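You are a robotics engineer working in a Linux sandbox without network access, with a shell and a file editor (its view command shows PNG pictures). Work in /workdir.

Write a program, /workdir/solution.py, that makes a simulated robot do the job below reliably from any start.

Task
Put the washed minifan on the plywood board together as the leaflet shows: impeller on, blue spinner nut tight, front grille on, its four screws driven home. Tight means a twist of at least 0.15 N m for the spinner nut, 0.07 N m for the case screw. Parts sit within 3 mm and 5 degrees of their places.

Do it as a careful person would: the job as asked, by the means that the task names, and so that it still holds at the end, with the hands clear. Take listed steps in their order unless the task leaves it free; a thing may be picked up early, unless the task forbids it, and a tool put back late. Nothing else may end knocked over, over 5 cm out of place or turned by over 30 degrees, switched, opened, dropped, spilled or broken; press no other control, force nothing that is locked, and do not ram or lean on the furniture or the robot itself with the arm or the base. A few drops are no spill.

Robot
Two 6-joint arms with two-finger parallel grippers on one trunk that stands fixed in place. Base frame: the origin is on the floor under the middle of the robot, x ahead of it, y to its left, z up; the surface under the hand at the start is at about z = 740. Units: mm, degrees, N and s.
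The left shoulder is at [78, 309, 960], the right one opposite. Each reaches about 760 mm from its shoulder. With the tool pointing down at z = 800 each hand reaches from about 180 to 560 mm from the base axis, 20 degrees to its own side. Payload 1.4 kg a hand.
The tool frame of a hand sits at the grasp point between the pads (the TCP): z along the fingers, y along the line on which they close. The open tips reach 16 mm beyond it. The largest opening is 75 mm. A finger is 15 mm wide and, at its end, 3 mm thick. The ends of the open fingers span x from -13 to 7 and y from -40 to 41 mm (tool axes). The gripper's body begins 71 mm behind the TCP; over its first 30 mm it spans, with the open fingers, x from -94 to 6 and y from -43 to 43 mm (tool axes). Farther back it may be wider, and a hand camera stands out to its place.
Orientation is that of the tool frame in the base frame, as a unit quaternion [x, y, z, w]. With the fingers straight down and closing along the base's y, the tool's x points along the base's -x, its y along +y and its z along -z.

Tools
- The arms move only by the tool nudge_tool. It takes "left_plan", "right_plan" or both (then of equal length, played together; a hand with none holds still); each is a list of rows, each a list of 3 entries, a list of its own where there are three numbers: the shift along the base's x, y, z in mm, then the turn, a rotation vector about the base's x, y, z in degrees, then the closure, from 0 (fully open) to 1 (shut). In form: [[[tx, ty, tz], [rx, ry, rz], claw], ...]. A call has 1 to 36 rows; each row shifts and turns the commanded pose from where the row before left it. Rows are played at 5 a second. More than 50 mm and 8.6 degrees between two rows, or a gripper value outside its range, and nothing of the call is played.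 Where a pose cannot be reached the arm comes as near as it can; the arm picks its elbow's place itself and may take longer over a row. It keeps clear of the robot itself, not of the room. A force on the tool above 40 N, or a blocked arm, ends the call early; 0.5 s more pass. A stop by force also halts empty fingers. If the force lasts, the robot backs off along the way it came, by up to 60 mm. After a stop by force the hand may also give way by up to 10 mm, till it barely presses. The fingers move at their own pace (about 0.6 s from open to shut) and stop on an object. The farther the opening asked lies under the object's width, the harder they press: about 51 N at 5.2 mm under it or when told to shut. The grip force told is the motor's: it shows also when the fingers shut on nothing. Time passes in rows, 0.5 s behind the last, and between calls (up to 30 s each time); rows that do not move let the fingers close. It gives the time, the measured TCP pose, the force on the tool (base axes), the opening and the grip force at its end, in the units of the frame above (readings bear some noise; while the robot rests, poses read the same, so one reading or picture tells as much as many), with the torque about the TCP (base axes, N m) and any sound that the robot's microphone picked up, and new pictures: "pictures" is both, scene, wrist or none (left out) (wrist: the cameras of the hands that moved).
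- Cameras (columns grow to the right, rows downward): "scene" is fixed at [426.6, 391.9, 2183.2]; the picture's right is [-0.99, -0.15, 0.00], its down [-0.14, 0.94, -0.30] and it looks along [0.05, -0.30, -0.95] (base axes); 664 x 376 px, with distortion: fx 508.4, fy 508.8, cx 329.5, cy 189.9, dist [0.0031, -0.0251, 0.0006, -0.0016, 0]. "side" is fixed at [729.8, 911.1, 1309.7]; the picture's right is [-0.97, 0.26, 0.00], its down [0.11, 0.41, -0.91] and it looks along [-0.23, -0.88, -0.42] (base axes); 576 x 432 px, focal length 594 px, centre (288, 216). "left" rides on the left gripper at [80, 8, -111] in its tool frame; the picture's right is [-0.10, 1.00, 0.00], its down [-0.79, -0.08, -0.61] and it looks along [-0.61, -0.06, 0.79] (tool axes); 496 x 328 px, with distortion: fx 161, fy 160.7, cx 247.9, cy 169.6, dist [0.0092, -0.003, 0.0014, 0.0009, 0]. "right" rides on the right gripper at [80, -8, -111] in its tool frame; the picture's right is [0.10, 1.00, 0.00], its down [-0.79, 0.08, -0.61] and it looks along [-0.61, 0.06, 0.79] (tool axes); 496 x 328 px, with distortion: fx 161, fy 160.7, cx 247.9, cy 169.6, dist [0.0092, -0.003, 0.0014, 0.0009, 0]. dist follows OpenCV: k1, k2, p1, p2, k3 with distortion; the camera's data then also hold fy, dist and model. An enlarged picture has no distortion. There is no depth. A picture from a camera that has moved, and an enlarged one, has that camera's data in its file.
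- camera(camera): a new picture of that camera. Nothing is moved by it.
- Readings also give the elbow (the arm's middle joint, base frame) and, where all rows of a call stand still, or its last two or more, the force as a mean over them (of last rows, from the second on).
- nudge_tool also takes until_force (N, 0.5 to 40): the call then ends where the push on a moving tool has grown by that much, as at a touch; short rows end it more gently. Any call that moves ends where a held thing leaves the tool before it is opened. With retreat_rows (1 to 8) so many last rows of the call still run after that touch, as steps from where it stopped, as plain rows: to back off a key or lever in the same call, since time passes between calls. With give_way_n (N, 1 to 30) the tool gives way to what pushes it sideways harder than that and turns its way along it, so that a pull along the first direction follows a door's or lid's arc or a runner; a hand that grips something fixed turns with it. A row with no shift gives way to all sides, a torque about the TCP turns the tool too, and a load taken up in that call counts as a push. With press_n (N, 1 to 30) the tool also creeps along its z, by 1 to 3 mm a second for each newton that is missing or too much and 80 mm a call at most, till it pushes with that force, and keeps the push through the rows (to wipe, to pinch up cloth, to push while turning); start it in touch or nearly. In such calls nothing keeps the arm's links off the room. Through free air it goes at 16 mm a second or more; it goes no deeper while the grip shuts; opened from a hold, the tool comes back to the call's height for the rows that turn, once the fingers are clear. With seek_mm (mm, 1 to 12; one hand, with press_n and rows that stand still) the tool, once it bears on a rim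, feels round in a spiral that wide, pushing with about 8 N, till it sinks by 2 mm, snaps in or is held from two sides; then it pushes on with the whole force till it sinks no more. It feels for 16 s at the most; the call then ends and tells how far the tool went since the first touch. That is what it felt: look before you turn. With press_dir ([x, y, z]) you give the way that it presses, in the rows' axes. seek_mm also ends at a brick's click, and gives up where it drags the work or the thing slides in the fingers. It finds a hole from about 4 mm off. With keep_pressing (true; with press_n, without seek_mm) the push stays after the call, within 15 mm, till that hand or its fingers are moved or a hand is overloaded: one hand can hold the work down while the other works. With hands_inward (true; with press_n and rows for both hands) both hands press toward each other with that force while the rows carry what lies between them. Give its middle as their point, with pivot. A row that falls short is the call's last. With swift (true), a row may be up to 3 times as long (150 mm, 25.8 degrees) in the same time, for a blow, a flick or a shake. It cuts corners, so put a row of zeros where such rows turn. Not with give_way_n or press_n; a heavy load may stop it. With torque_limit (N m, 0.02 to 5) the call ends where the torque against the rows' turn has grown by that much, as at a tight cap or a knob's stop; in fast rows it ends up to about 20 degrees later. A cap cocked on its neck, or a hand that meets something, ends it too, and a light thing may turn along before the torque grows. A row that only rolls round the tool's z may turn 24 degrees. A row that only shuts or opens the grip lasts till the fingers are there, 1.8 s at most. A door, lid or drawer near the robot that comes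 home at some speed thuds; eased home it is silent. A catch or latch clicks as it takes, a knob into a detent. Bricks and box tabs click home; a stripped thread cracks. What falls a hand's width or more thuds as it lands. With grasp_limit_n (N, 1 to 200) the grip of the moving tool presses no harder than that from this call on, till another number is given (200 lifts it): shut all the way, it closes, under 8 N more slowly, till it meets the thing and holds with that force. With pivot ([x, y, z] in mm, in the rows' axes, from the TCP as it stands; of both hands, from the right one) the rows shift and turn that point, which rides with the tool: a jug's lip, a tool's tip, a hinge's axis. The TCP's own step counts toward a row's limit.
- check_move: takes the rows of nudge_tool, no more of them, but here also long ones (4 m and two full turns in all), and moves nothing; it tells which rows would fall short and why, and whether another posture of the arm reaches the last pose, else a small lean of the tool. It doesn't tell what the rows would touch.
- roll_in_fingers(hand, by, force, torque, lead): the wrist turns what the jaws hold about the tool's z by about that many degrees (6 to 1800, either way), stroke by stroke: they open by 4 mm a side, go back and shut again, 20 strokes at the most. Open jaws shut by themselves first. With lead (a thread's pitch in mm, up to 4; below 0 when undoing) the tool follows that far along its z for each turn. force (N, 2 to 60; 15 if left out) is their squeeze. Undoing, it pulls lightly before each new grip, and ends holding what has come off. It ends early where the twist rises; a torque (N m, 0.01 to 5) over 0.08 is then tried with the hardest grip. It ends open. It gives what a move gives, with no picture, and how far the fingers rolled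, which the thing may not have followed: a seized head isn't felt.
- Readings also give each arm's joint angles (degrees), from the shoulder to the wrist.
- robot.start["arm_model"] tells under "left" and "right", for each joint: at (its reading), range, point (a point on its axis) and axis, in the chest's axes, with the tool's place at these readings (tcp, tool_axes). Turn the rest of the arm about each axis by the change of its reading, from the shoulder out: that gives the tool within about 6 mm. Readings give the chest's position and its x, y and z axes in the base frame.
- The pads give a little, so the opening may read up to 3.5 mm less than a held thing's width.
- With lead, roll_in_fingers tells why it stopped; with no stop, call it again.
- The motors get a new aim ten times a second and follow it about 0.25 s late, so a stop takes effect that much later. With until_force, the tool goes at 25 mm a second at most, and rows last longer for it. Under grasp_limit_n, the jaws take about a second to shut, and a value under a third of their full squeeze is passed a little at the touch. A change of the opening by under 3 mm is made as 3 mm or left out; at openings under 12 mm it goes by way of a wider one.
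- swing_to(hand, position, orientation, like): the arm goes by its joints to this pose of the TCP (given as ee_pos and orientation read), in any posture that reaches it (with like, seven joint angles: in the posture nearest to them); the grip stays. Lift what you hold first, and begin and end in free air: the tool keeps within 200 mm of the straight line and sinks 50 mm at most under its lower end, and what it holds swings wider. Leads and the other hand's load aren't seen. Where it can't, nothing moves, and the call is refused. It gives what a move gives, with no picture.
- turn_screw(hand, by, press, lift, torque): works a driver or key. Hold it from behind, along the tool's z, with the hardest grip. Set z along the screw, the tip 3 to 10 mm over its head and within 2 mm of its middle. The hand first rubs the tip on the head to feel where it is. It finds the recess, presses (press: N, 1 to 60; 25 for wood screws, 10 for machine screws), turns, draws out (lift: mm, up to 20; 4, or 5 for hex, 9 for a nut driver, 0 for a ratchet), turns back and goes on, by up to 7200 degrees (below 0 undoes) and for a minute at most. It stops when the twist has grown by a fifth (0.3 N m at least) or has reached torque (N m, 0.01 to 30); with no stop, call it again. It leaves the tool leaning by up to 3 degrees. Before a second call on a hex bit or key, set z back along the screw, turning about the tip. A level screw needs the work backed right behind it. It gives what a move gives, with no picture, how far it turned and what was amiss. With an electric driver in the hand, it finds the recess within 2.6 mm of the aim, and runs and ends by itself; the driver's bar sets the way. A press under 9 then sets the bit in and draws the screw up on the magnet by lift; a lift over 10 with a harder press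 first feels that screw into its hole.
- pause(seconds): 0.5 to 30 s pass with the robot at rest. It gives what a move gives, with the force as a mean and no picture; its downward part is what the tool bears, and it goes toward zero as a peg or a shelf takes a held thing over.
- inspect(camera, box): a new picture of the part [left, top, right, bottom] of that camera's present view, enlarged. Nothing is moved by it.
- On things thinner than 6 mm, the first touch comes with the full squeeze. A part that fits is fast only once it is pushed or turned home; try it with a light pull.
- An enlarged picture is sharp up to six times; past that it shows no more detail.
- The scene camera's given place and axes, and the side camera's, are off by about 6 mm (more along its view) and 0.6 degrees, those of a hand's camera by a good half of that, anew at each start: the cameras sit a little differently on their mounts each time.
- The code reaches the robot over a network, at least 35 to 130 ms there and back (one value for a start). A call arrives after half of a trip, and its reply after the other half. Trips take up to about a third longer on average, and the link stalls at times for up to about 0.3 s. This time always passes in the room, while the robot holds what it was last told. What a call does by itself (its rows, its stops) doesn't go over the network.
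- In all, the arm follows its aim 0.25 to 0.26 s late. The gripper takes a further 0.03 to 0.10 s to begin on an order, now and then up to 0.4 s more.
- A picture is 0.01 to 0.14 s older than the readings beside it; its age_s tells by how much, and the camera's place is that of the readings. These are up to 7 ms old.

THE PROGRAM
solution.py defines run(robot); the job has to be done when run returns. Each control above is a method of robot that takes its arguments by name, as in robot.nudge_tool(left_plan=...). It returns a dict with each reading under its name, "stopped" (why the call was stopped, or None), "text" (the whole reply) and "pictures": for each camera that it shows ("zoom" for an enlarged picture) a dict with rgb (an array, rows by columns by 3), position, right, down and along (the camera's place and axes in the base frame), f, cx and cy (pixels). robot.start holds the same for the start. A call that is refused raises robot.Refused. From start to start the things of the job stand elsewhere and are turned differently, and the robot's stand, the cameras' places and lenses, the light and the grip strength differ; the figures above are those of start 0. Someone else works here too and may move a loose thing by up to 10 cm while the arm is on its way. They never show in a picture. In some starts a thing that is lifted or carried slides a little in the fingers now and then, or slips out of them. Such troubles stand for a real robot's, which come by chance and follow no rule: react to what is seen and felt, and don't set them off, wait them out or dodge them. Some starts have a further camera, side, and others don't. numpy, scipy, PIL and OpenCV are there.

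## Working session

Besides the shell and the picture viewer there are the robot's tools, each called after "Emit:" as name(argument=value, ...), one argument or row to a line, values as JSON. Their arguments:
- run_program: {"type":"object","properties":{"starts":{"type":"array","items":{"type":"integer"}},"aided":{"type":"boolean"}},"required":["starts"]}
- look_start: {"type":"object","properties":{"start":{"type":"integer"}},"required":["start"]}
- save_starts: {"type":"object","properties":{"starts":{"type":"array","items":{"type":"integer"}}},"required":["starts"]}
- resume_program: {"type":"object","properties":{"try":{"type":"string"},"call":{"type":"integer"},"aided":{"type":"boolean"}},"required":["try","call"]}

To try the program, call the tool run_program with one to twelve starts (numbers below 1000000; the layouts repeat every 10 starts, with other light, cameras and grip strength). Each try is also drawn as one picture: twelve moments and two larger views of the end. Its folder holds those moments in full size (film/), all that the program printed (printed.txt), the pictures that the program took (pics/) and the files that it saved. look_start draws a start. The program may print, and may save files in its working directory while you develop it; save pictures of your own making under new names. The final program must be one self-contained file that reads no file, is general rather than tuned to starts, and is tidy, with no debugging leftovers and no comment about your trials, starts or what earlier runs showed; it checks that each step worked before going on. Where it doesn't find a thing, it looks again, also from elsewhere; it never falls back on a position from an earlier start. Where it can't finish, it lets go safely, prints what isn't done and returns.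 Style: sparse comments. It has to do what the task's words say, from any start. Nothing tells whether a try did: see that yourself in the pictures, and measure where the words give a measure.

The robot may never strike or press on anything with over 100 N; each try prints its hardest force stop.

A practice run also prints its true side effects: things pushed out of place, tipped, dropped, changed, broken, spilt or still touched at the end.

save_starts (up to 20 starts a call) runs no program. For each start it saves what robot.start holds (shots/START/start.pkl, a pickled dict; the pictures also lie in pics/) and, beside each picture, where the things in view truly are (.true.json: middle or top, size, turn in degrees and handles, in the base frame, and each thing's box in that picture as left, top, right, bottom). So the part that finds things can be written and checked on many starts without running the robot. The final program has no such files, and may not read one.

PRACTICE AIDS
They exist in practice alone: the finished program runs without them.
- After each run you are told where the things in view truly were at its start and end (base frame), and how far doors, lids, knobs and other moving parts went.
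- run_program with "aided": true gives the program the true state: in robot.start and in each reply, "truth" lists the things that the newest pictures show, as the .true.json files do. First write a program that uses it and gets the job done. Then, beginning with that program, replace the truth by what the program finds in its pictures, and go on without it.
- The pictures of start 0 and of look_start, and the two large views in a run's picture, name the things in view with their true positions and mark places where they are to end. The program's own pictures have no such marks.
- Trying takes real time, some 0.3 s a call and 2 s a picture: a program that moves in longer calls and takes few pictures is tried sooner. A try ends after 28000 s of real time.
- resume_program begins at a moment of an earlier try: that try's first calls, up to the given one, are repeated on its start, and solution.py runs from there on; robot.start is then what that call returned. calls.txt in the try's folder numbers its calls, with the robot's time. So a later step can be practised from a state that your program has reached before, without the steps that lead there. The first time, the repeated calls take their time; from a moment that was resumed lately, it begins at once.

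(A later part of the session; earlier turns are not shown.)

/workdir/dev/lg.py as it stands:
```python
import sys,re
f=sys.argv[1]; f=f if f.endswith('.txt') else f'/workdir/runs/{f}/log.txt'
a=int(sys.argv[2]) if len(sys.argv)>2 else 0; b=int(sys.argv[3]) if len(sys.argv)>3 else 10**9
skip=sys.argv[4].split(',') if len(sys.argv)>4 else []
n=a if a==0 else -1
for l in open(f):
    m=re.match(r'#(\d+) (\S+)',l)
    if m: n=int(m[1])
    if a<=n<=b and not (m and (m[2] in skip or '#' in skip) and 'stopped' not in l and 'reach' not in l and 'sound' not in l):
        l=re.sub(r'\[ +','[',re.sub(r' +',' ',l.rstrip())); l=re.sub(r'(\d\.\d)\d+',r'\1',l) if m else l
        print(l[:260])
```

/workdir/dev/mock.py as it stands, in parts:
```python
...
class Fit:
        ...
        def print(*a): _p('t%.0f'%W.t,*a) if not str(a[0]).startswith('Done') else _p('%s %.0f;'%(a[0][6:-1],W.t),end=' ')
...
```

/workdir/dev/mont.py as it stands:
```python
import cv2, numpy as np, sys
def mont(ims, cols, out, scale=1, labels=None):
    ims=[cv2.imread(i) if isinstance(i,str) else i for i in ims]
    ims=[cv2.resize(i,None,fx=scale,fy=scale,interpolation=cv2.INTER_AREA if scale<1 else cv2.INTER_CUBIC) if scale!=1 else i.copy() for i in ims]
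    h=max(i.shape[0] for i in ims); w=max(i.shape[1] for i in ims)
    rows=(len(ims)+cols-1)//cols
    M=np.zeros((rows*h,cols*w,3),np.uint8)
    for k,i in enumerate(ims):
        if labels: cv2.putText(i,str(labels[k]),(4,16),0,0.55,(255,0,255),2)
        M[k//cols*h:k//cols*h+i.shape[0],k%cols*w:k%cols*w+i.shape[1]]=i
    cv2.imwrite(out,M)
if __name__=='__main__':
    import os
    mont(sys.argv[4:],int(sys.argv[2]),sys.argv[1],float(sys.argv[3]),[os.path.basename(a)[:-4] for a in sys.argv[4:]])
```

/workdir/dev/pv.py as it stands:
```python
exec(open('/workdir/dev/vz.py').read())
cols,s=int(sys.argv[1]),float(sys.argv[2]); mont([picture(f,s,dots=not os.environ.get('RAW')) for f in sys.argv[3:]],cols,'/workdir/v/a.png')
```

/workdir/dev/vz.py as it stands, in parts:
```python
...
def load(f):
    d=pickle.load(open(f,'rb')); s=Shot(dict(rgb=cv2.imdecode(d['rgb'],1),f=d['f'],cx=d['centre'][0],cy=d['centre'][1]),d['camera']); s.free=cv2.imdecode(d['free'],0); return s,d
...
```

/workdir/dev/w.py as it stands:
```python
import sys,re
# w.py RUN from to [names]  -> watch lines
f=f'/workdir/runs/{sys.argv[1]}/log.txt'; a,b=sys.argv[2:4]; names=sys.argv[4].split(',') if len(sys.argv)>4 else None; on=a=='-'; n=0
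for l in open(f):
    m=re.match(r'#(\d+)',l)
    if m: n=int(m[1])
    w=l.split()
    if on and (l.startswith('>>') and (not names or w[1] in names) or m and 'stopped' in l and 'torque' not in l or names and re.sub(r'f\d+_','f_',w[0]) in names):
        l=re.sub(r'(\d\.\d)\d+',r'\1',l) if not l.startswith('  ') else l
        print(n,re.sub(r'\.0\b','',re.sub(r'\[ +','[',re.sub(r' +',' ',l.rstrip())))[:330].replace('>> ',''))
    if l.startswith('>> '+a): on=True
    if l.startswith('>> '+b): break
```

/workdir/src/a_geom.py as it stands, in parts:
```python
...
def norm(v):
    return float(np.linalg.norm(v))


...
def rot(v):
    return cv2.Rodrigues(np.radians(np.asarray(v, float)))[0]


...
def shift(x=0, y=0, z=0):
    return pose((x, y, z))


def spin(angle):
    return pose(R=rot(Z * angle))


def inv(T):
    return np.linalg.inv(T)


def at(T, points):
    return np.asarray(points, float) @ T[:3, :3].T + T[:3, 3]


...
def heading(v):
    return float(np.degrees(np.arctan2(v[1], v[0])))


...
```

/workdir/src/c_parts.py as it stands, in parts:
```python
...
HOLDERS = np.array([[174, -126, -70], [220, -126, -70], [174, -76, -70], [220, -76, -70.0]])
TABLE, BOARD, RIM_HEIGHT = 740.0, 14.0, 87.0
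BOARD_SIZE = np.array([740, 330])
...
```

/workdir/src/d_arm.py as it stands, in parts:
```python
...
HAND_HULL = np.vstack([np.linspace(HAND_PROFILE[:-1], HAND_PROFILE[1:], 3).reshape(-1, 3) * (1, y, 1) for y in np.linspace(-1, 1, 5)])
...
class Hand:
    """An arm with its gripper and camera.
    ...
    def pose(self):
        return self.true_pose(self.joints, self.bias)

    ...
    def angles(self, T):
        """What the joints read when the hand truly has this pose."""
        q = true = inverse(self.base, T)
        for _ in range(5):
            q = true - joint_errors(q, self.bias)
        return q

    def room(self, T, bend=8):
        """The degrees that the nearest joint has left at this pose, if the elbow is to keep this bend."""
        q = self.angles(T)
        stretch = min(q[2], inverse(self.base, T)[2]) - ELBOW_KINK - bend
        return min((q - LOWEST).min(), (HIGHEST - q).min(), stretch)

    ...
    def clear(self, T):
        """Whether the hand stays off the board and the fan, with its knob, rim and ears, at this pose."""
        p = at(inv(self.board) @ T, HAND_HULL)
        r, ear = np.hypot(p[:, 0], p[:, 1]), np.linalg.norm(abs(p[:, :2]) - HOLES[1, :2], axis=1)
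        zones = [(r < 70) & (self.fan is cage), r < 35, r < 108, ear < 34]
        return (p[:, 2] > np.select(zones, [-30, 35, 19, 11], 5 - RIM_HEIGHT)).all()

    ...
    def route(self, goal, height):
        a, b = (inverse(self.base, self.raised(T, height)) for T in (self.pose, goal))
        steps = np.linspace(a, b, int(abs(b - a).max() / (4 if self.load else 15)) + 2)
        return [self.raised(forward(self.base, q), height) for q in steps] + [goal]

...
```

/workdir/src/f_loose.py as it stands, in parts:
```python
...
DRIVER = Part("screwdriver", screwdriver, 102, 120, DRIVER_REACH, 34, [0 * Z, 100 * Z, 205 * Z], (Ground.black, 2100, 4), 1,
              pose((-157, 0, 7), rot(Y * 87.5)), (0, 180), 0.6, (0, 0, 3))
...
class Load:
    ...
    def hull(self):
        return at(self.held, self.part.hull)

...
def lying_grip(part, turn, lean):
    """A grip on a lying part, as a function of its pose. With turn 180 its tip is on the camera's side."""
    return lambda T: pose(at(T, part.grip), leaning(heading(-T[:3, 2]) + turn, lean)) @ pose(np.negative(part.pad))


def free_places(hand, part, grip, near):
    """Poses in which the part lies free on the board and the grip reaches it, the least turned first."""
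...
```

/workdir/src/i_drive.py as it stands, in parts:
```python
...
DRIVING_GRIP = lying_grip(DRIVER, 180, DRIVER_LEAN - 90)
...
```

```bash
cd /workdir && python3 dev/w.py 034_start8 put_screws return_board search,take,lay,drive_screw,drive_screws,return_driver,aim,strokes,in_hand,draw_tight | head -50
```

```text
334 search t364 screwdriver [242.5 -223.7 763.3] on board [327.2 0.6 -78.8] 130.8 [('cross scr', [([241, -223, 769], -49, 0)])]
361 take t378 screwdriver True 33 [-150.9 1.3 -39.1]
362 in_hand screwdriver True [-155.1 4.6 -35.3] [0.9 -0 0.2]
369 lay t393 screwdriver
374 search t399 screwdriver [336.1 -226.3 764.7] on board [258. 63.6 -76.8] -110.8 [('cross scr', [([331, -224, 776], 70, 6)])]
382 take t412 screwdriver True 32.8 [139.5 -0.5 70]
390 aim t420 [76.1 -76.1] top 14 spot 14.3 [12.6 20.5 19] tilt 5.6 [146.8 -5.2 51.4] [([380, -2, 846], -151, 0)]
409 strokes t454 False
410 drive_screw t458 [76.1 -76.1 0. ] [([380, -2, 846], 151, 0)]
417 aim t462 [-76.1 76.1] top 14.6 spot 14.3 [0 -3.9 15.6] tilt 0.7 [147.1 -2.9 52.1 ] [([594, -20, 846], -167, 0)]
468 strokes t547 False
474 aim t547 [-76.1 76.1] top 13.7 spot 12.9 [2 -0.7 11.8] tilt 1.3 [147.7 -1.7 50.7] [([594, -20, 845], -97, 0)]
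527 strokes t635 False
533 aim t635 [-76.1 76.1] top 12.2 spot 11.5 [0.5 2.1 9.6] tilt 0.3 [149 -1.6 49.3] [([594, -20, 843], -99, 0)]
555 strokes t673 False
561 aim t673 [-76.1 76.1] top 11.6 spot 11.1 [-1.6 1.3 14.7] tilt 2.3 [144.8 -1.8 54.4 ] [([594, -20, 843], 75, 0)]
580 strokes t706 False
586 aim t706 [-76.1 76.1] top 11.7 spot 10.8 [-3.4 -3.6 11.7] tilt 3.6 [140 0 63.7] [([594, -20, 843], -103, 0)]
626 draw_tight t769 False -47.9 0.1 [4.1 -2.9 -3.2]
633 draw_tight t779 True 8.3 0.3 [3.1 -1.3 -4.4 ]
634 strokes t781 True
640 aim t781 [-76.1 76.1] top 10.9 spot 10 [0.9 2.6 12.2] tilt 0.5 [141.8 -1.8 60.2] [([593, -20, 842], 130, 0)]
643 drive_screw t795 [-76.1 76.1 0. ] [([593, -20, 842], 130, 0)]
650 aim t798 [-76.1 -76.1] top 15.2 spot 14.3 [1.4 -1.3 13.6] tilt 1.1 [142.9 -0.5 61.1] [([495, 96, 846], -141, 0)]
667 strokes t829 False
668 drive_screw t832 [-76.1 -76.1 0. ] [([495, 96, 846], 143, 0)]
675 aim t835 [76.1 76.1] top 13.8 spot 14.3 [-1.9 -1.9 21.3] tilt 0.9 [140.9 -0 61.1] [([477, -118, 846], -161, 0)]
694 strokes t869 False
695 drive_screw t873 [76.1 76.1 0. ] [([477, -118, 846], 121, 0)]
695 drive_screws t873 call 695
698 in_hand screwdriver True [141.2 0.6 62.5] [-0.9 -0 -0.4 ]
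704 lay t890 screwdriver
709 search t899 screwdriver [339.2 -217.1 763.7] on board [249.6 58.6 -77.9 ] -111.8 [('cross scr', [([335, -215, 776], 69, 6)])]
709 return_driver FAILED the screwdriver lies out of reach
```

```bash
cd /workdir && cat dev/vz.py | head -60; ls runs/034_start6/*screwdriver* runs/034_start8/*screwdriver*; python3 dev/lg.py 034_start6 308 322
```

```text
import sys,json,pickle,glob,os,time
sys.path.insert(0,'/workdir/dev')
from mont import mont
for f in sorted(glob.glob('/workdir/src/*.py')): exec(compile(open(f).read(),f,'exec'))
np.set_printoptions(precision=2,suppress=True,linewidth=170)
def overlay(shot,items,s=1.5,gamma=1):
    im=np.ascontiguousarray((255*(shot.rgb[...,::-1]/255)**gamma).astype(np.uint8)); im[shot.free==0]//=2
    im=cv2.resize(im,None,fx=s,fy=s,interpolation=cv2.INTER_CUBIC)
    for (model,T),col in zip(items,[(255,0,255),(255,255,0),(0,0,255)]):
        for u,v in (Edges(shot,model,T).pixel+.5)*s-.5: cv2.circle(im,(int(u*16),int(v*16)),14,col,-1,cv2.LINE_AA,4)
    return im
def marks(shot,model,T,s=3,gamma=1,crop=None,tone=None):
    im=np.ascontiguousarray((255*(shot.rgb[...,::-1]/255)**gamma).astype(np.uint8))
    if tone: im=cv2.cvtColor(cv2.normalize(shot.tone(tone),None,0,255,cv2.NORM_MINMAX).astype(np.uint8),cv2.COLOR_GRAY2BGR)
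    im[shot.free==0]//=2
    im=cv2.resize(im,None,fx=s,fy=s,interpolation=cv2.INTER_CUBIC); e=Edges(shot,model,T)
    if len(e.points)<1: return im
    a,f,g=e.nearest(shot,2)
    for (u,v),k,w in zip((e.pixel+.5)*s-.5,f,a): cv2.circle(im,(int(u*16),int(v*16)),20,(0,0,255) if not k else (0,200,0) if abs(w)<.8 else (255,0,255),-1,cv2.LINE_AA,4)
    if crop is not None:
        lo=np.maximum((e.pixel.min(0)-crop)*s,0).astype(int); hi=((e.pixel.max(0)+crop)*s).astype(int); im=im[lo[1]:hi[1],lo[0]:hi[0]]
    return np.ascontiguousarray(im)
def diagnose(items,model,reach=2.5):
    """items: (shot,T). per call site in the model: share found, median offset px and mm"""
    import inspect, collections
    acc=collections.defaultdict(list)
    for shot,T in items:
        o=Outline(at(inv(T),shot.camera[:3,3])); sites=[]; add=o.add
        def spy(*a,**k):
            f=sys._getframe(1)
            while 'b_vision' in f.f_code.co_filename: f=f.f_back
            sites.append((f.f_code.co_filename,f.f_lineno)); add(*a,**k)
        o.add=spy; model(o)
        for site,part in zip(sites,o.parts):
            if len(part[0])==0: continue
            e=Edges(shot,lambda q:q.parts.append(part),T)
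            if len(e.points)==0: continue
            a,f,g=e.nearest(shot,reach); d=shot.local(at(T,e.points))[:,2]/shot.f
            acc[site]+=list(zip(a,f,g,a*d))
    import linecache
    for site,v in sorted(acc.items()):
        v=np.array(v); k=v[:,1]>0
        if k.any(): print('%4d found %.2f px %5.2f mm %5.2f mad %.2f con %.2f |'%(len(v),k.mean(),np.median(v[k,0]),np.median(v[k,3]),np.median(abs(v[k,0]-np.median(v[k,0]))),np.median(v[k,2])),linecache.getline(*site).strip()[:80])
def load(f):
    d=pickle.load(open(f,'rb')); s=Shot(dict(rgb=cv2.imdecode(d['rgb'],1),f=d['f'],cx=d['centre'][0],cy=d['centre'][1]),d['camera']); s.free=cv2.imdecode(d['free'],0); return s,d
def picture(f,s=1,gamma=.8,dots=True):
    shot,d=load(f); im=np.ascontiguousarray((255*(shot.rgb[...,::-1]/255)**gamma).astype(np.uint8))
    im=cv2.resize(im,None,fx=s,fy=s,interpolation=cv2.INTER_CUBIC if s>=1 else cv2.INTER_AREA)
    if dots:
        for u,v in (d.get('pixel',np.zeros((0,2)))+.5)*s-.5: cv2.circle(im,(int(u*16),int(v*16)),12,(255,0,255),-1,cv2.LINE_AA,4)
    cv2.putText(im,f.split('start')[-1][:-4]+' %.2f'%d.get('score',0),(4,14),0,.45,(255,255,0),1,cv2.LINE_AA)
    return im
runs/034_start6/f153_screwdriver.pkl
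runs/034_start6/f154_screwdriver.pkl
runs/034_start8/f142_screwdriver.pkl
runs/034_start8/f143_screwdriver.pkl
runs/034_start8/f144_screwdriver.pkl
runs/034_start8/f145_screwdriver.pkl
runs/034_start8/f146_screwdriver.pkl
runs/034_start8/f147_screwdriver.pkl
runs/034_start8/f149_screwdriver.pkl
runs/034_start8/f150_screwdriver.pkl
runs/034_start8/f151_screwdriver.pkl
runs/034_start8/f152_screwdriver.pkl
runs/034_start8/f299_screwdriver.pkl
runs/034_start8/f301_screwdriver.pkl
runs/034_start8/f302_screwdriver.pkl
#313 travel t350.2 r at [207.6 -68.6 160.2] err [1.0 0.2 -1.7] [0.3 0.2 0.2 ] F [0.6 1. 0.4] M [0.0, 0.0, 0.0] gap 74.6 0.0
#316 travel t352.9 r at [322.4 -65.9 81.1] err [-2.7 -1.1 0.7] [-0.1 0.0 -0.2] F [1.6 0.1 0.3] M [-0.0, 0.0, -0.0] gap 74.6 0.0
 f153_screwdriver score 0.31 n 110 off [-0.86 8.55 -0.38 2.34 0.07 -0.11] 0.1s
 f154_screwdriver score 0.78 n 136 off [7.42 -1.33 0.14 1.06 -0.43 -0.04] 0.1s
>> search t353 screwdriver [411.94 -369.67 759.4 ] on board [328. 3.91 -82.19] 165.06758427265675 [('cross scr', [([407.0, -366.0, 769.0], -15.0, 0)])]
>> drive_screw FAILED the screwdriver lies out of reach
>> drive_screws FAILED the screwdriver lies out of reach
#322 travel t355.6 l at [-441.0 -305.8 169.6] err [0.1 -0.3 1.1] [0.1 0.1 -0.1] F [-0.6 -0.7 0. ] M [0.0, -0.0, -0.0] gap 74.9 0.1
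>> return_driver t356 call 322
```

```bash
cd /workdir && cat >> dev/vz.py <<'E'
def hand_from(meta, fan=None):
    h=Hand.__new__(Hand); h.side=meta['side']; h.base=meta['base']; h.joints=meta['joints']; h.bias=meta['bias']; h.mount=meta['mount']; h.board=meta['board']; h.gap=meta['gap']; h.aim=meta['aim']
    h.fan=fan or grille; h.load=None; h.homes={}; h.can=lambda *g: min(map(h.room,g))>=2
    return h
E
cat > dev/t70.py <<'E'
exec(open('/workdir/dev/vz.py').read())
for f in ('034_start6/f154_screwdriver','034_start8/f301_screwdriver','034_start8/f302_screwdriver','034_start8/f142_screwdriver','034_start8/f143_screwdriver'):
    s,d=load(f'/workdir/runs/{f}.pkl'); h=hand_from(d['meta']); seen=d['pose']; print(f,d['score'],at(inv(h.board)@seen,[DRIVER.grip,0*Z]),seen[:3,2], 'rest grip',at(shift(z=-87)@DRIVER.rest,[DRIVER.grip,0*Z]))
    if d['score']<.6: continue
    for lean in (0,20,35,-20):
        for turn in (0,180):
            T=lying_grip(DRIVER,turn,lean)(seen); p=at(inv(h.board)@T,HAND_HULL)
            print('  ',lean,turn,'room %.0f %.0f'%(h.room(T),h.room(shift(z=35)@T)),h.clear(T),p[:,2].min(),h.angles(T))
E
python3 dev/t70.py; python3 dev/pv.py 3 1 runs/034_start6/f154_screwdriver.pkl runs/034_start8/f14[23]_screwdriver.pkl runs/034_start8/f30[12]_screwdriver.pkl
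```

```text
034_start6/f154_screwdriver 0.7803063927396376 [[327.97 -51.02 -79.38]
 [328.05 105.78 -87.41]] [-0.96  0.26  0.06] rest grip [[  -0.15    0.    -73.15]
 [-157.      0.    -80.  ]]
   0 0 room 50 44 True -65.43646154027233 [ -9.65  36.4  109.86  37.8   -2.27   8.7 ]
   0 180 room -52 -52 True -65.62271497514904 [  -8.1    22.98  133.84   27.24   -2.25 -169.74]
   20 0 room 42 44 True -68.36901779933423 [ -8.68  23.2  133.29   7.66  -4.28   9.36]
   20 180 room -53 -53 True -68.19834197941772 [  -9.25   36.    110.48   57.5    -0.45 -171.25]
   35 0 room 26 28 True -71.46643400821404 [ -7.68  18.92 149.04 -18.7   -6.21   9.5 ]
   35 180 room -54 -54 True -71.25453081197956 [  -9.87   49.01   91.02   78.91    0.41 -172.41]
   -20 0 room 22 17 True -75.88564838047607 [-10.3   54.38  83.28  66.33  -0.82   7.78]
   -20 180 room -51 -51 True -76.41011757556834 [  -6.5    19.62  154.18   -9.54   -4.99 -168.59]
034_start8/f301_screwdriver 0.40909617144734517 [[299.3   85.12 -76.15]
 [441.74 150.82 -82.66]] [0.42 0.91 0.04] rest grip [[  -0.15    0.    -73.15]
 [-157.      0.    -80.  ]]
034_start8/f302_screwdriver 0.7267922965337854 [[298.45  83.96 -75.73]
 [159.16  11.79 -81.92]] [-0.37 -0.93  0.04] rest grip [[  -0.15    0.    -73.15]
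 [-157.      0.    -80.  ]]
   0 0 room 46 48 True -61.86044570540314 [ 15.44  24.44 129.3   28.25  -1.33 -53.44]
   0 180 room 8 8 True -61.860953384962855 [ -0.84  17.78 140.23  24.    -1.31 110.28]
   20 0 room 35 37 True -64.75661720791209 [  4.8   16.8  140.24  15.67  16.46 -62.63]
   20 180 room -6 -6 True -64.75749942279832 [ 10.92  23.59 129.52  40.05 -18.02 123.69]
   35 0 room 29 32 True -67.83334701198449 [ -4.58  16.2  145.56   8.46  31.87 -69.95]
   35 180 room -17 -17 True -67.8344423291432 [ 18.    32.72 118.69  54.78 -27.43 134.8 ]
   -20 0 room 44 37 True -72.59110036855438 [ 23.1   37.39 115.08  43.94 -15.33 -44.  ]
   -20 180 room 20 20 True -72.58838941318017 [-13.48  21.24 145.53  12.18  18.47  98.16]
034_start8/f142_screwdriver 0.39883539634140364 [[ 330.61  -54.72  -71.2 ]
 [ 325.94 -211.49  -78.36]] [ 0.63 -0.78  0.04] rest grip [[  -0.15    0.    -73.15]
 [-157.      0.    -80.  ]]
034_start8/f143_screwdriver 0.7505987043070761 [[327.41 -54.29 -76.12]
 [326.91 102.52 -83.81]] [-0.65  0.76  0.05] rest grip [[  -0.15    0.    -73.15]
 [-157.      0.    -80.  ]]
   0 0 room 24 27 True -62.217816791527895 [ 26.2   10.22 151.15  20.61  -1.34  74.56]
   0 180 room 23 26 True -62.34049695787202 [ 51.37   9.67 151.9   20.38  -1.38 -80.28]
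   20 0 room 23 26 True -65.14070876241948 [ 43.5    8.02 152.04  22.87 -21.34  92.02]
   20 180 room 20 20 True -65.01571128954984 [ 33.9    8.61 151.3   24.58  18.5  -98.19]
   35 0 room 10 10 True -68.2326419188485 [ 56.08  14.24 148.22  29.93 -34.98 107.58]
   35 180 room 4 4 True -68.0774508435381 [  21.66   15.58  146.44   32.92   31.47 -113.83]
   -20 0 room 31 32 True -72.7372558114938 [ 12.39  22.02 144.28  25.53  16.18  59.21]
   -20 180 room 29 30 True -73.12136015630728 [ 65.84  20.92 146.24  23.53 -19.45 -64.42]
```

View /workdir/v/a.png

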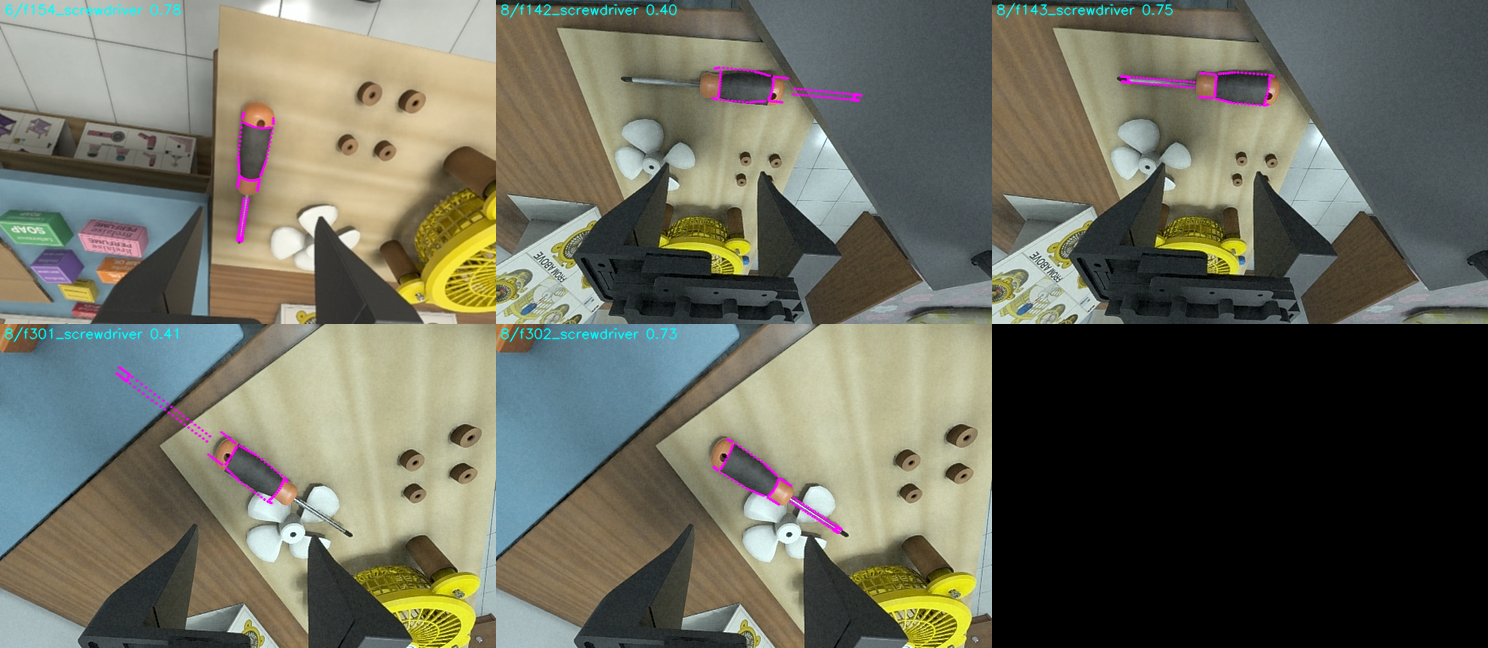

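```bash
cd /workdir && cat > dev/t70.py <<'E'
exec(open('/workdir/dev/vz.py').read())
for f in ('034_start6/f154_screwdriver',):
    s,d=load(f'/workdir/runs/{f}.pkl'); h=hand_from(d['meta']); seen=d['pose']
    pl=list(free_places(h,DRIVER,DRIVING_GRIP,inv(h.board)@seen)); print(len(pl))
    for p in pl[:5]: print(at(p,DRIVER.middle),heading(p[:3,2]))
    print(h.joints)
    T=lying_grip(DRIVER,0,0)(seen)
    for r in h.route(shift(z=35)@T,80): print(r[:3,3],h.angles(r))
E
python3 dev/t70.py; sed -n 314,323p runs/034_start6/calls.txt | cut -c1-400; sed -n 708,730p runs/034_start8/calls.txt | cut -c1-300; ls runs/034_start6 | grep -v pkl
```

```text
0
[ -7.92  13.51 102.83  62.72  -2.74   7.12]
[ 347.19 -346.67  923.35] [ -7.92  13.51 102.83  62.72  -2.74   7.12]
[ 358.9  -355.52  921.49] [-9.65 20.97 94.02 69.06 -2.27  8.71]
[ 358.9  -355.52  800.66] [ -9.65  31.56 108.13  44.37  -2.27   8.7 ]
314 350.3 s inspect
315 350.4 s check_move
316 352.9 s nudge_tool
317 353.1 s inspect
318 353.5 s check_move
319 353.6 s check_move
320 353.8 s check_move
321 354.0 s check_move
322 355.6 s nudge_tool
323 355.8 s check_move
708 896.1 s check_move
709 898.6 s nudge_tool
710 898.7 s inspect
711 899.0 s check_move
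712 899.1 s check_move
713 899.3 s check_move
714 899.5 s check_move
715 899.6 s check_move
716 899.8 s check_move
717 899.9 s check_move
718 900.0 s check_move
719 900.1 s check_move
720 900.3 s check_move
721 900.4 s check_move
722 900.5 s check_move
723 900.7 s check_move
724 903.7 s nudge_tool
725 903.8 s inspect
726 904.0 s check_move
727 906.2 s nudge_tool
728 906.5 s inspect
729 908.6 s nudge_tool
730 909.6 s nudge_tool
calls.txt
film
film.png
log.txt
pics
printed.txt
solution.py
```

```bash
cd /workdir && for s in 0 1 2 3 4 5 7 8 9 10 13; do echo == $s; python3 dev/w.py 034_start$s - put_impeller slide_board,calibrate | cut -c1-200|grep -v left; python3 dev/w.py 034_start$s put_screws return_board search,take,lay,drive_screws,return_driver | grep -v "screw " | cut -c1-170; done 2>&1 | head -90
```

```text
== 0
13 calibrate t23 right [-0 0.2 0.2 -1.3 0.6 -5.7 1.1 -0.4 1.5] [603.8 -49 840.9] [('motor cag', [([606, -58, 797], -139, 0)])]
30 slide_board t52 [102.8 -30.8 0. ] [514.7 -76 841] -136.4 [('motor cag', [([519, -84, 797], -137, 0)])]
48 slide_board t76 [12.1 -12.1 0. ] [505.4 -73.6 841] -136.8 [('motor cag', [([511, -83, 797], -137, 0)])]
316 slide_board t371 [-98 42.1 -0. ] [626.1 -36 840.1] -141.3 [('motor cag', [([633, -45, 797], -142, 0)])]
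333 slide_board t393 [29.2 2.5 -0. ] [611.8 -44.5 840.2] -139.5 [('motor cag', [([620, -53, 797], -140, 0)])]
299 return_driver t345 call 299
== 1
13 calibrate t23 right [0.2 0.1 0.2 -4.9 -1.3 -2.5 0.4 -0.9 1.3] [600.9 -25.7 840.8] [('motor cag', [([603, -33, 797], -138, 0)])]
31 slide_board t54 [82.2 -71.9 0. ] [503 -27.3 840.8] -140.3 [('motor cag', [([507, -35, 797], -141, 0)])]
293 slide_board t359 [-70.2 66.2 -0. ] [614.8 -33 840.6] -142.4 [('motor cag', [([615, -41, 797], -142, 0)])]
312 slide_board t383 [15.3 -0.8 -0. ] [605.5 -36.1 840.5] -141.6 [('motor cag', [([608, -45, 797], -142, 0)])]
277 return_driver t333 call 277
== 2
13 calibrate t25 right [-0 0.2 0.6 -0.8 2.4 -1.4 -0.1 -1 1.3 ] [538.2 80.7 840.9] [('motor cag', [([547, 80, 797], -76, 0)])]
30 slide_board t55 [61.5 -102.5 0. ] [477.8 -2.8 840.9] -79.9 [('motor cag', [([485, -1, 797], -81, 0)])]
689 slide_board t909 [-65.1 92.7 0. ] [493.9 30.1 840.9] -67.2 [('motor cag', [([508, 34, 797], -79, 0)])]
701 slide_board FAILED the board could not be taken by its peg
252 search t301 screwdriver [531.5 -327.1 753.8] on board [327.3 2 -85.3] -169.1 [('cross scr', [([532, -323, 769], 10, 0)])]
265 take t312 screwdriver True 32.5 [-155 -0 17]
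273 lay t324 screwdriver
278 search t330 screwdriver [588.8 -256.8 760] on board [268.2 70.8 -79] -117.9 [('cross scr', [([587, -252, 776], 64, 6)])]
288 take t342 screwdriver True 31.6 [140.5 -3 70.4]
622 drive_screws t820 call 622
634 lay t840 screwdriver
639 search t849 screwdriver [587.1 -258.4 762.2 ] on board [269.5 68.9 -76.8] -115.9 [('cross scr', [([589, -255, 776], 64, 23)])]
655 take t862 screwdriver True 32.5 [-157.5 0 5.1]
662 lay t873 screwdriver
667 search t879 screwdriver [535.6 -324 756.2 ] on board [325 6.5 -82.9] -169.1 [('cross scr', [([536, -321, 769], 9, 22)])]
667 return_driver t879 call 668
678 #678 slide_board t894.9 r at [102.5 -18.4 -65.4] err [0. 0. 0.] [0. 0. 0.] F [-0.5 -1.4 -1.1] M [-0, 0, 0] gap 0 45.3 stopped in row 24 (right hand): the held thing l
== 3
13 calibrate t28 right [-0 0.5 0.5 0.5 2.3 1.3 0.3 -0.6 1.4] [602 113.2 840.9] [('motor cag', [([610, 109, 797], -95, 0)])]
32 slide_board t62 [172.7 -81.2 0. ] [505.3 -38.2 840.7] -90.8 [('motor cag', [([513, -39, 797], -92, 0)])]
50 slide_board t86 [12.1 -12.1 0. ] [498.8 -44.9 840.8 ] -90.7 [('motor cag', [([507, -45, 797], -92, 0)])]
412 #412 slide_board t496.3 r at [37.3 -67.9 -66.6] err [0. 0. 0.] [0. 0. -0.] F [0. -2.3 0.4] M [0.2, 0.2, 0] gap 17.8 60 stopped in row 10 (right hand): the arm was blocked; the commanded pose is no
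417 slide_board t503 [-168.4 90.3 -0. ] [566.5 84 840.9] -94.2 [('motor cag', [([576, 82, 797], -94, 0)])]
430 #430 slide_board t520 r at [167.2 -118.5 -68.8] err [0. 0. 0.] [0. 0. 0.] F [1.4 -1.8 0.2] M [0.3, 0.4, 0] gap 17.6 60.3 stopped in row 4 (right hand): the arm was blocked; the commanded pose is n
435 slide_board t527 [-32.8 32.2 -0. ] [573.8 92.6 840.9] -93.8 [('motor cag', [([583, 91, 797], -94, 0)])]
453 slide_board t551 [-24.4 24.4 -0. ] [621.7 140.6 840.6] -92.4 [('motor cag', [([631, 139, 797], -93, 0)])]
471 slide_board t574 [23 -24.7 -0. ] [598.8 122.8 840.8 ] -93.2 [('motor cag', [([608, 122, 797], -94, 0)])]
401 return_driver t475 call 401
412 #412 slide_board t496.3 r at [37.3 -67.9 -66.6] err [0. 0. 0.] [0. 0. -0.] F [0. -2.3 0.4] M [0.2, 0.2, 0] gap 17.8 60 stopped in row 10 (right hand): the arm was blo
430 #430 slide_board t520 r at [167.2 -118.5 -68.8] err [0. 0. 0.] [0. 0. 0.] F [1.4 -1.8 0.2] M [0.3, 0.4, 0] gap 17.6 60.3 stopped in row 4 (right hand): the arm was bl
== 4
13 calibrate t20 right [0.3 0.8 -0.7 -5.9 -0.1 2.8 1.6 0.4 2.3] [621.8 26 840.8] [('motor cag', [([626, 16, 797], -135, 0)])]
31 slide_board t51 [122.4 -91.8 0. ] [480.8 7.2 840.8] -135.9 [('motor cag', [([487, -4, 797], -136, 0)])]
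371 #371 take t338 r at [329.3 -52.5 -68.8 ] err [0. 0. 0.] [-0. 0. 0.] F [-0.4 -2. 11.1] M [0.1, -0.2, -0] gap 42.3 0 stopped in row 1 (right hand): the force on the tool passed its limit at 40 N (th
770 slide_board t898 [-112.4 87.6 -0. ] [625.9 26.7 840] -137.2 [('motor cag', [([629, 14, 797], -137, 0)])]
349 search t329 screwdriver [245.4 -220.4 763.2] on board [327.4 -1.3 -77.7] 133.4 [('cross scr', [([246, -223, 769], -46, 0)])]
371 #371 take t338 r at [329.3 -52.5 -68.8 ] err [0. 0. 0.] [-0. 0. 0.] F [-0.4 -2. 11.1] M [0.1, -0.2, -0] gap 42.3 0 stopped in row 1 (right hand): the force on the too
372 take t339 screwdriver False 57.7 None
378 search t347 screwdriver [245.4 -220.5 762.8] on board [327.5 -1.2 -78.1] 133.4 [('cross scr', [([246, -223, 769], -46, 0)])]
401 take t359 screwdriver True 32.5 [-159.7 -0.5 13.3]
410 lay t375 screwdriver
415 search t381 screwdriver [339.5 -222.1 762.2] on board [261.3 65.6 -78.3] -108.3 [('cross scr', [([334, -222, 776], 73, 6)])]
424 take t393 screwdriver True 32.5 [137.4 -2.9 70.8]
713 drive_screws t816 call 713
721 lay t832 screwdriver
726 search t840 screwdriver [339.8 -215.2 761.6] on board [256.2 60.9 -78.9] -109.5 [('cross scr', [([335, -215, 776], 72, 6)])]
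740 take t851 screwdriver True 32.8 [-158.7 0.2 7.9]
748 lay t866 screwdriver
753 search t873 screwdriver [248.2 -224.1 763.2] on board [328 3.3 -77.6] 132.5 [('cross scr', [([249, -227, 769], -47, 0)])]
753 return_driver t873 call 754
== 5
13 calibrate t26 right [0.6 0.1 0.2 4.3 -1.6 -2.6 -2.4 -2.5 2.5] [606.3 -54.6 840.9] [('motor cag', [([612, -62, 797], -139, 0)])]
29 slide_board t48 [102.7 -41.1 0. ] [606.5 -53. 840.9] -138.4 [('motor cag', [([613, -62, 797], -139, 0)])]
45 slide_board t67 [0. -13. 0.] [604.4 -52.3 840.9] -138.9 [('motor cag', [([612, -61, 797], -140, 0)])]
== 7
13 calibrate t24 right [-0 0.3 -0.1 -3.1 -2.1 -0.1 0.2 0.6 2] [587.1 -8.2 840.9] [('motor cag', [([590, -11, 797], -101, 0)])]
31 slide_board t54 [82.1 -82.1 0. ] [501.8 -71.9 840.9] -102.6 [('motor cag', [([506, -73, 797], -102, 0)])]
331 slide_board t365 [-76.4 66.5 -0. ] [602.6 1.9 840.7] -100.7 [('motor cag', [([597, 1, 797], -100, 0)])]
350 slide_board t388 [10.6 -15.7 -0. ] [593.1 -1.8 840.7] -98.1 [('motor cag', [([588, -3, 797], -101, 0)])]
316 return_driver t341 call 316
== 8
13 calibrate t24 right [-0.3 0.5 0 -2.8 0.9 0.8 1.3 0.3 1.5] [603.2 -2.4 841. ] [('motor cag', [([603, -11, 797], -137, 0)])]
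31 slide_board t56 [92.3 -71.8 0. ] [497.6 -9.6 841.1] -138.6 [('motor cag', [([500, -18, 797], -139, 0)])]
49 slide_board t80 [12.1 -12.1 0. ] [489.8 -8.6 841.1] -139 [('motor cag', [([493, -18, 797], -140, 0)])]
739 slide_board t927 [-86.3 73.8 -0. ] [636.7 -2.7 840.3] -143.3 [('motor cag', [([639, -14, 797], -144, 0)])]
756 slide_board t950 [38.4 -1.2 -0. ] [614.9 -12 840.4] -141.4 [('motor cag', [([618, -23, 797], -142, 0)])]
334 search t364 screwdriver [242.5 -223.7 763.3] on board [327.2 0.6 -78.8] 130.8 [('cross scr', [([241, -223, 769], -49, 0)])]
361 take t378 screwdriver True 33 [-150.9 1.3 -39.1]
369 lay t393 screwdriver
374 search t399 screwdriver [336.1 -226.3 764.7] on board [258. 63.6 -76.8] -110.8 [('cross scr', [([331, -224, 776], 70, 6)])]
382 take t412 screwdriver True 32.8 [139.5 -0.5 70]
695 drive_screws t873 call 695
704 lay t890 screwdriver
709 search t899 screwdriver [339.2 -217.1 763.7] on board [249.6 58.6 -77.9 ] -111.8 [('cross scr', [([335, -215, 776], 69, 6)])]
709 return_driver FAILED the screwdriver lies out of reach
== 9
```

```bash
cd /workdir && cat > dev/t70.py <<'E'
exec(open('/workdir/dev/vz.py').read())
s,d=load('/workdir/runs/034_start6/f154_screwdriver.pkl'); h=hand_from(d['meta']); part=DRIVER
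for name,B in (('6',h.board),('2',pose((478,-3,841),rot(Z*-80))),('3',pose((499,-45,841),rot(Z*-91))),('7',pose((502,-72,841),rot(Z*-103))),('8',pose((490,-9,841),rot(Z*-139))),('0',pose((505,-74,841),rot(Z*-137))),('x',pose((500,-50,841),rot(Z*-120)))):
    h.board=B; out=[]
    for x in range(170,340,15):
      for y in range(-30,140,15):
        for a in range(0,360,5):
            place=shift(x,y,-RIM_HEIGHT)@spin(a)@pose(-at(part.rest,part.middle)*X)@part.rest
            p=at(place,np.linspace(part.hull[0],part.hull[-1],12))[:,:2]
            if (abs(p)<BOARD_SIZE/2-20).all() and np.hypot(*p.T).min()>145 and np.linalg.norm(p[:,None]-HOLDERS[:,:2],axis=2).min()>55:
                T=DRIVING_GRIP(B@place); out.append((round(min(h.room(T),h.room(shift(z=35)@T))),x,y,a,bool(h.clear(T)),int(h.angles(T)[5])))
    out.sort(reverse=True); print(name,len(out),out[:6],sum(o[0]>14 and o[4] for o in out))
E
python3 dev/t70.py
```

```text
6 1347 [(38, 245, 30, 210, False, -78), (37, 260, 45, 210, False, -81), (37, 245, 45, 210, False, -79), (36, 245, 0, 10, True, 77), (36, 245, -15, 5, True, 81), (35, 260, 60, 210, False, -82)] 101
2 1347 [(32, 245, 0, 195, False, -85), (29, 245, 15, 195, False, -85), (29, 245, -15, 345, True, 86), (27, 245, 15, 200, False, -91), (27, 245, -15, 340, True, 91), (26, 245, 45, 200, False, -92)] 47
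3 1347 [(34, 245, 15, 200, False, -84), (32, 245, 0, 350, True, 86), (31, 245, 30, 200, False, -84), (31, 245, 0, 195, False, -78), (29, 245, 45, 200, False, -85), (29, 245, 15, 350, True, 86)] 59
7 1347 [(36, 245, 30, 205, False, -78), (36, 245, -15, 5, True, 77), (34, 245, 45, 205, False, -80), (34, 245, 30, 210, False, -84), (33, 245, 45, 210, False, -85), (33, 245, 30, 0, True, 83)] 91
8 1347 [(45, 305, -30, 80, True, 57), (45, 260, 60, 55, True, 72), (44, 320, -30, 255, True, -46), (44, 305, 45, 250, True, -58), (44, 305, 0, 255, True, -53), (44, 305, -15, 255, True, -50)] 512
0 1347 [(44, 260, 60, 40, True, 73), (44, 260, 45, 40, True, 74), (43, 260, 60, 235, True, -64), (42, 275, 60, 230, True, -60), (42, 260, 75, 40, True, 72), (42, 245, 75, 40, True, 74)] 383
x 1347 [(41, 260, 60, 225, False, -77), (41, 245, 60, 225, False, -75), (40, 260, 45, 220, False, -70), (40, 245, 30, 25, True, 77), (40, 215, 60, 230, False, -78), (39, 275, 60, 225, True, -78)] 143
```

```bash
cd /workdir && for s in 10 13; do echo == $s; python3 dev/w.py 034_start$s put_grille return_board search,take,lay,DROPPED,stand_screw,put_screws,find_heads,set_in | cut -c1-300; done
```

```text
== 10
85 take t135 screw True 7.8 [11.7 0 26. ]
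89 DROPPED screw [170 -75.2 23.9] [('case scre', [([337, -126, 757], -151, 80), ([282, -105, 773], -136, 0), ([284, -173, 773], -136, 0), ([250, -136, 773], -136, 0)])]
89 set_in t139 False [-76.1 76.1] [241.2 -150.4 0] [-0.1 -0.5 0.2] []
95 lay t144 screw
95 stand_screw t144 False []
109 take t154 screw True 7.8 [10.9 0.1 27.1]
123 set_in t172 True [-76.1 76.1] [-0.2 -0.8 0.5] [1.2 0.9 5.2] [(array([0.6, -7.4 , 5. ]), -173, 0)]
128 stand_screw t180 True [([603, -78, 846], -173, 0)]
140 take t192 screw True 7.8 [9.7 0 27.4 ]
144 DROPPED screw [134.1 -64.2 61.7] [('case scre', [([326, -122, 757], -5, 80), ([603, -78, 846], -173, 0), ([350, -127, 757], -97, 80)])]
144 set_in t197 False [-76.1 -76.1] [207.1 11.9 37] [0.4 0.2 0.7] []
150 lay t202 screw
150 stand_screw t202 False []
163 take t210 screw True 7.8 [8.1 0.1 27.7 ]
173 set_in t225 True [-76.1 -76.1] [-0.6 -0.3 0.4] [0.9 1.9 1.1] [(array([0.4, -5.1, 7. ]), -170, 2)]
178 stand_screw t232 True [([498, 32, 846], -119, 0)]
181 take t236 screw False 21.6 None
184 take t239 screw False 21.6 None
187 take t242 screw False 21.6 None
190 take t245 screw False 21.6 None
196 search t250 screw [325 -121.1 756.6] on board [156.9 -85.2 -84.3] 61 [('case scre', [([326, -122, 757], -5, 80), ([603, -78, 846], -173, 0), ([350, -127, 757], -97, 80)])]
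205 take t254 screw False 20.4 None
226 search t273 screw [348.6 -127.4 759.8] on board [144.2 -64.4 -81.1] -153.5 [('case scre', [([326, -122, 757], -5, 80), ([603, -78, 846], -173, 0), ([350, -127, 757], -97, 80)])]
239 take t283 screw True 7.6 [-6 0 23.2]
246 lay t296 screw
275 search FAILED the screw was not found
275 put_screws FAILED the screw was not found
== 13
84 take t140 screw True 7.6 [12.2 0 25.2]
88 DROPPED screw [169.3 -71. 22.9] [('case scre', [([430, -198, 757], 97, 80), ([355, -199, 773], -94, 0), ([402, -247, 773], -94, 0), ([352, -244, 773], -94, 0)])]
88 set_in t145 False [-76.1 76.1] [243.4 -141.2 -0.3] [0.4 -0.6 0.7] []
94 lay t150 screw
94 stand_screw t150 False []
103 take t159 screw True 8.7 [11.6 -0 24.8]
107 DROPPED screw [183 -32.5 16.1] [('case scre', [([430, -198, 757], 97, 80), ([355, -199, 773], -94, 0), ([456, -214, 763], -90, 0), ([352, -244, 773], -94, 0)])]
107 set_in t163 False [-76.1 76.1] [257.6 -102.4 -6.4 ] [-0.2 0.3 0.5] []
113 lay t169 screw
113 stand_screw t169 False []
122 take t178 screw True 7.6 [12.9 0 24.5]
126 DROPPED screw [124.1 -60.5 68.5] [('case scre', [([430, -198, 757], 97, 80), ([431, -152, 763], -90, 0), ([456, -214, 763], -90, 0), ([352, -244, 773], -94, 0)])]
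126 set_in t183 False [-76.1 76.1] [198.3 -131.8 45.4] [0.9 -0.1 -0.4] []
132 lay t189 screw
132 stand_screw t189 False []
141 take t198 screw True 7.6 [13.2 -0. 25.5]
159 set_in t218 True [-76.1 76.1] [-0.6 0.8 0.1] [1.3 -0.3 3.2] [(array([0.4, -7.9, 5. ]), -72, 0)]
164 stand_screw t227 True [([571, 39, 846], -73, 0)]
167 take t232 screw False 21.6 None
170 take t235 screw False 21.6 None
173 take t238 screw False 21.6 None
176 take t241 screw False 21.6 None
179 take t244 screw False 21.6 None
182 take t248 screw False 21.6 None
194 search t258 screw [453.6 -215.1 763] on board [183.6 -27.1 -77.7] 0 [('case scre', [([430, -198, 757], 97, 80), ([431, -152, 763], -90, 0), ([456, -214, 763], -90, 0), ([571, 39, 846], -73, 0)])]
205 take t268 screw True 7.6 [7.3 -0.1 28.2]
231 set_in t292 True [76.1 76.1] [-1.2 0.5 -0.7] [0.8 -0.1 1.4] [(array([-0.6, -7.6, 5. ]), -86, 0)]
236 stand_screw t301 True [([561, -112, 846], -86, 0)]
242 search t306 screw [426.5 -154.4 761] on board [122.8 -53.3 -80] -8.7 [('case scre', [([430, -198, 757], 97, 80), ([431, -152, 763], -90, 0), ([561, -112, 846], -86, 0), ([571, 39, 846], -73, 0)])]
251 search t314 screw [425.8 -200.6 756.2] on board [168.9 -52.2 -84.5] -25.9 [('case scre', [([430, -198, 757], 97, 80), ([431, -152, 763], -90, 0), ([561, -112, 846], -86, 0), ([571, 39, 846], -73, 0)])]
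261 take t324 screw True 7.6 [16.4 -0 19.8]
263 #263 travel t326.8 r at [141.6 -35.4 50.6] err [0. 0. 0.] [-0. -0. 0.] F [0.4 -0.4 -0.5] M [-0, 0, 0] gap 0 46 stopped in row 7 (right hand): the held thing left the tool; the commanded pose is now the measured one stopped in row 7 (right hand): the held thing left the tool; the commanded pose i
263 set_in t327 False [-76.1 -76.1] [213.8 22.7 36.7 ] [0.4 -0.4 -0.5] []
268 lay t332 screw
268 stand_screw t332 False []
274 search t337 screw [426.6 -154.6 761.6] on board [123 -53.2 -79.4] -21.2 [('case scre', [([434, -177, 757], -119, 80), ([431, -152, 763], -90, 0), ([561, -112, 846], -86, 0), ([571, 39, 846], -73, 0)])]
280 search t342 screw [426.9 -154.5 761.4] on board [122.8 -52.9 -79.6] -21.5 [('case scre', [([434, -177, 757], -119, 80), ([431, -152, 763], -90, 0), ([561, -112, 846], -86, 0), ([571, 39, 846], -73, 0)])]
286 search t347 screw [426.6 -155.1 761.9] on board [123.5 -53.2 -79.1] -22.3 [('case scre', [([434, -177, 757], -119, 80), ([431, -152, 763], -90, 0), ([561, -112, 846], -86, 0), ([571, 39, 846], -73, 0)])]
292 search t352 screw [426.3 -154.7 762.2] on board [123.1 -53.5 -78.8] -18.9 [('case scre', [([434, -177, 757], -119, 80), ([431, -152, 763], -90, 0), ([561, -112, 846], -86, 0), ([571, 39, 846], -73, 0)])]
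298 search t357 screw [426.8 -154.6 761.5] on board [122.9 -53.1 -79.5] -15.6 [('case scre', [([434, -177, 757], -119, 80), ([431, -152, 763], -90, 0), ([561, -112, 846], -86, 0), ([571, 39, 846], -73, 0)])]
304 search t362 screw [426.3 -153.8 760.9] on board [122.2 -53.5 -80.1] 1.3 [('case scre', [([434, -177, 757], -119, 80), ([431, -152, 763], -90, 0), ([561, -112, 846], -86, 0), ([571, 39, 846], -73, 0)])]
304 put_screws FAILED a fallen screw could not be picked up
316 #316 slide_board t382.3 r at [49.4 -59.5 -67.5] err [0. 0. 0.] [-0. -0. 0.] F [0.6 -2.3 -1. ] M [0.3, 0.4, 0] gap 17.7 60.2 stopped in row 9 (right hand): the arm was blocked; the commanded pose is now the measured one stops so far: 1 | stopped in row 9 (right hand): the arm was blocked; the com
```

```bash
cd /workdir && for r in runs/02[5-9]* runs/03*; do n=$(grep -c "left the tool" $r/log.txt 2>/dev/null); [ "$n" != "0" ] && [ -n "$n" ] && { echo $r; grep "left the tool" $r/log.txt | cut -c1-70; }; done | head -70; ls -d runs/02[5-9]* runs/03* | sed 's/_start.*//' | uniq -c
```

```text
runs/033_start1
#221 travel t345.1 l at [-210.83   -2.72   81.84] err [0. 0. 0.] [-0. 
runs/033_start10
#384 take t529.7 r at [224.74 -78.67 -21.94] err [0. 0. 0.] [ 0. -0. -
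runs/033_start13
#219 slide_board t304.3 r at [ 53.53 -78.23 -65.63] err [0. 0. 0.] [-0
runs/033_start2
#386 travel t557.2 r at [296.9   27.83  26.93] err [0. 0. 0.] [ 0. -0.
runs/033_start8
#902 travel t1273.9 r at [332.57 -50.54 -22.78] err [0. 0. 0.] [ 0. -0
runs/034_start13
#263 travel t326.8 r at [141.62 -35.47  50.67] err [0. 0. 0.] [-0. -0.
runs/034_start2
#678 slide_board t894.9 r at [102.56 -18.43 -65.49] err [0. 0. 0.] [0.
runs/034_start5
#24 slide_board t40.7 r at [ 159.29 -129.49  -65.99] err [0. 0. 0.] [-
     10 runs/025
      1 runs/026
      1 runs/027
      1 runs/028
      1 runs/029
      1 runs/030
      1 runs/031
      6 runs/032
     12 runs/033
     12 runs/034
```

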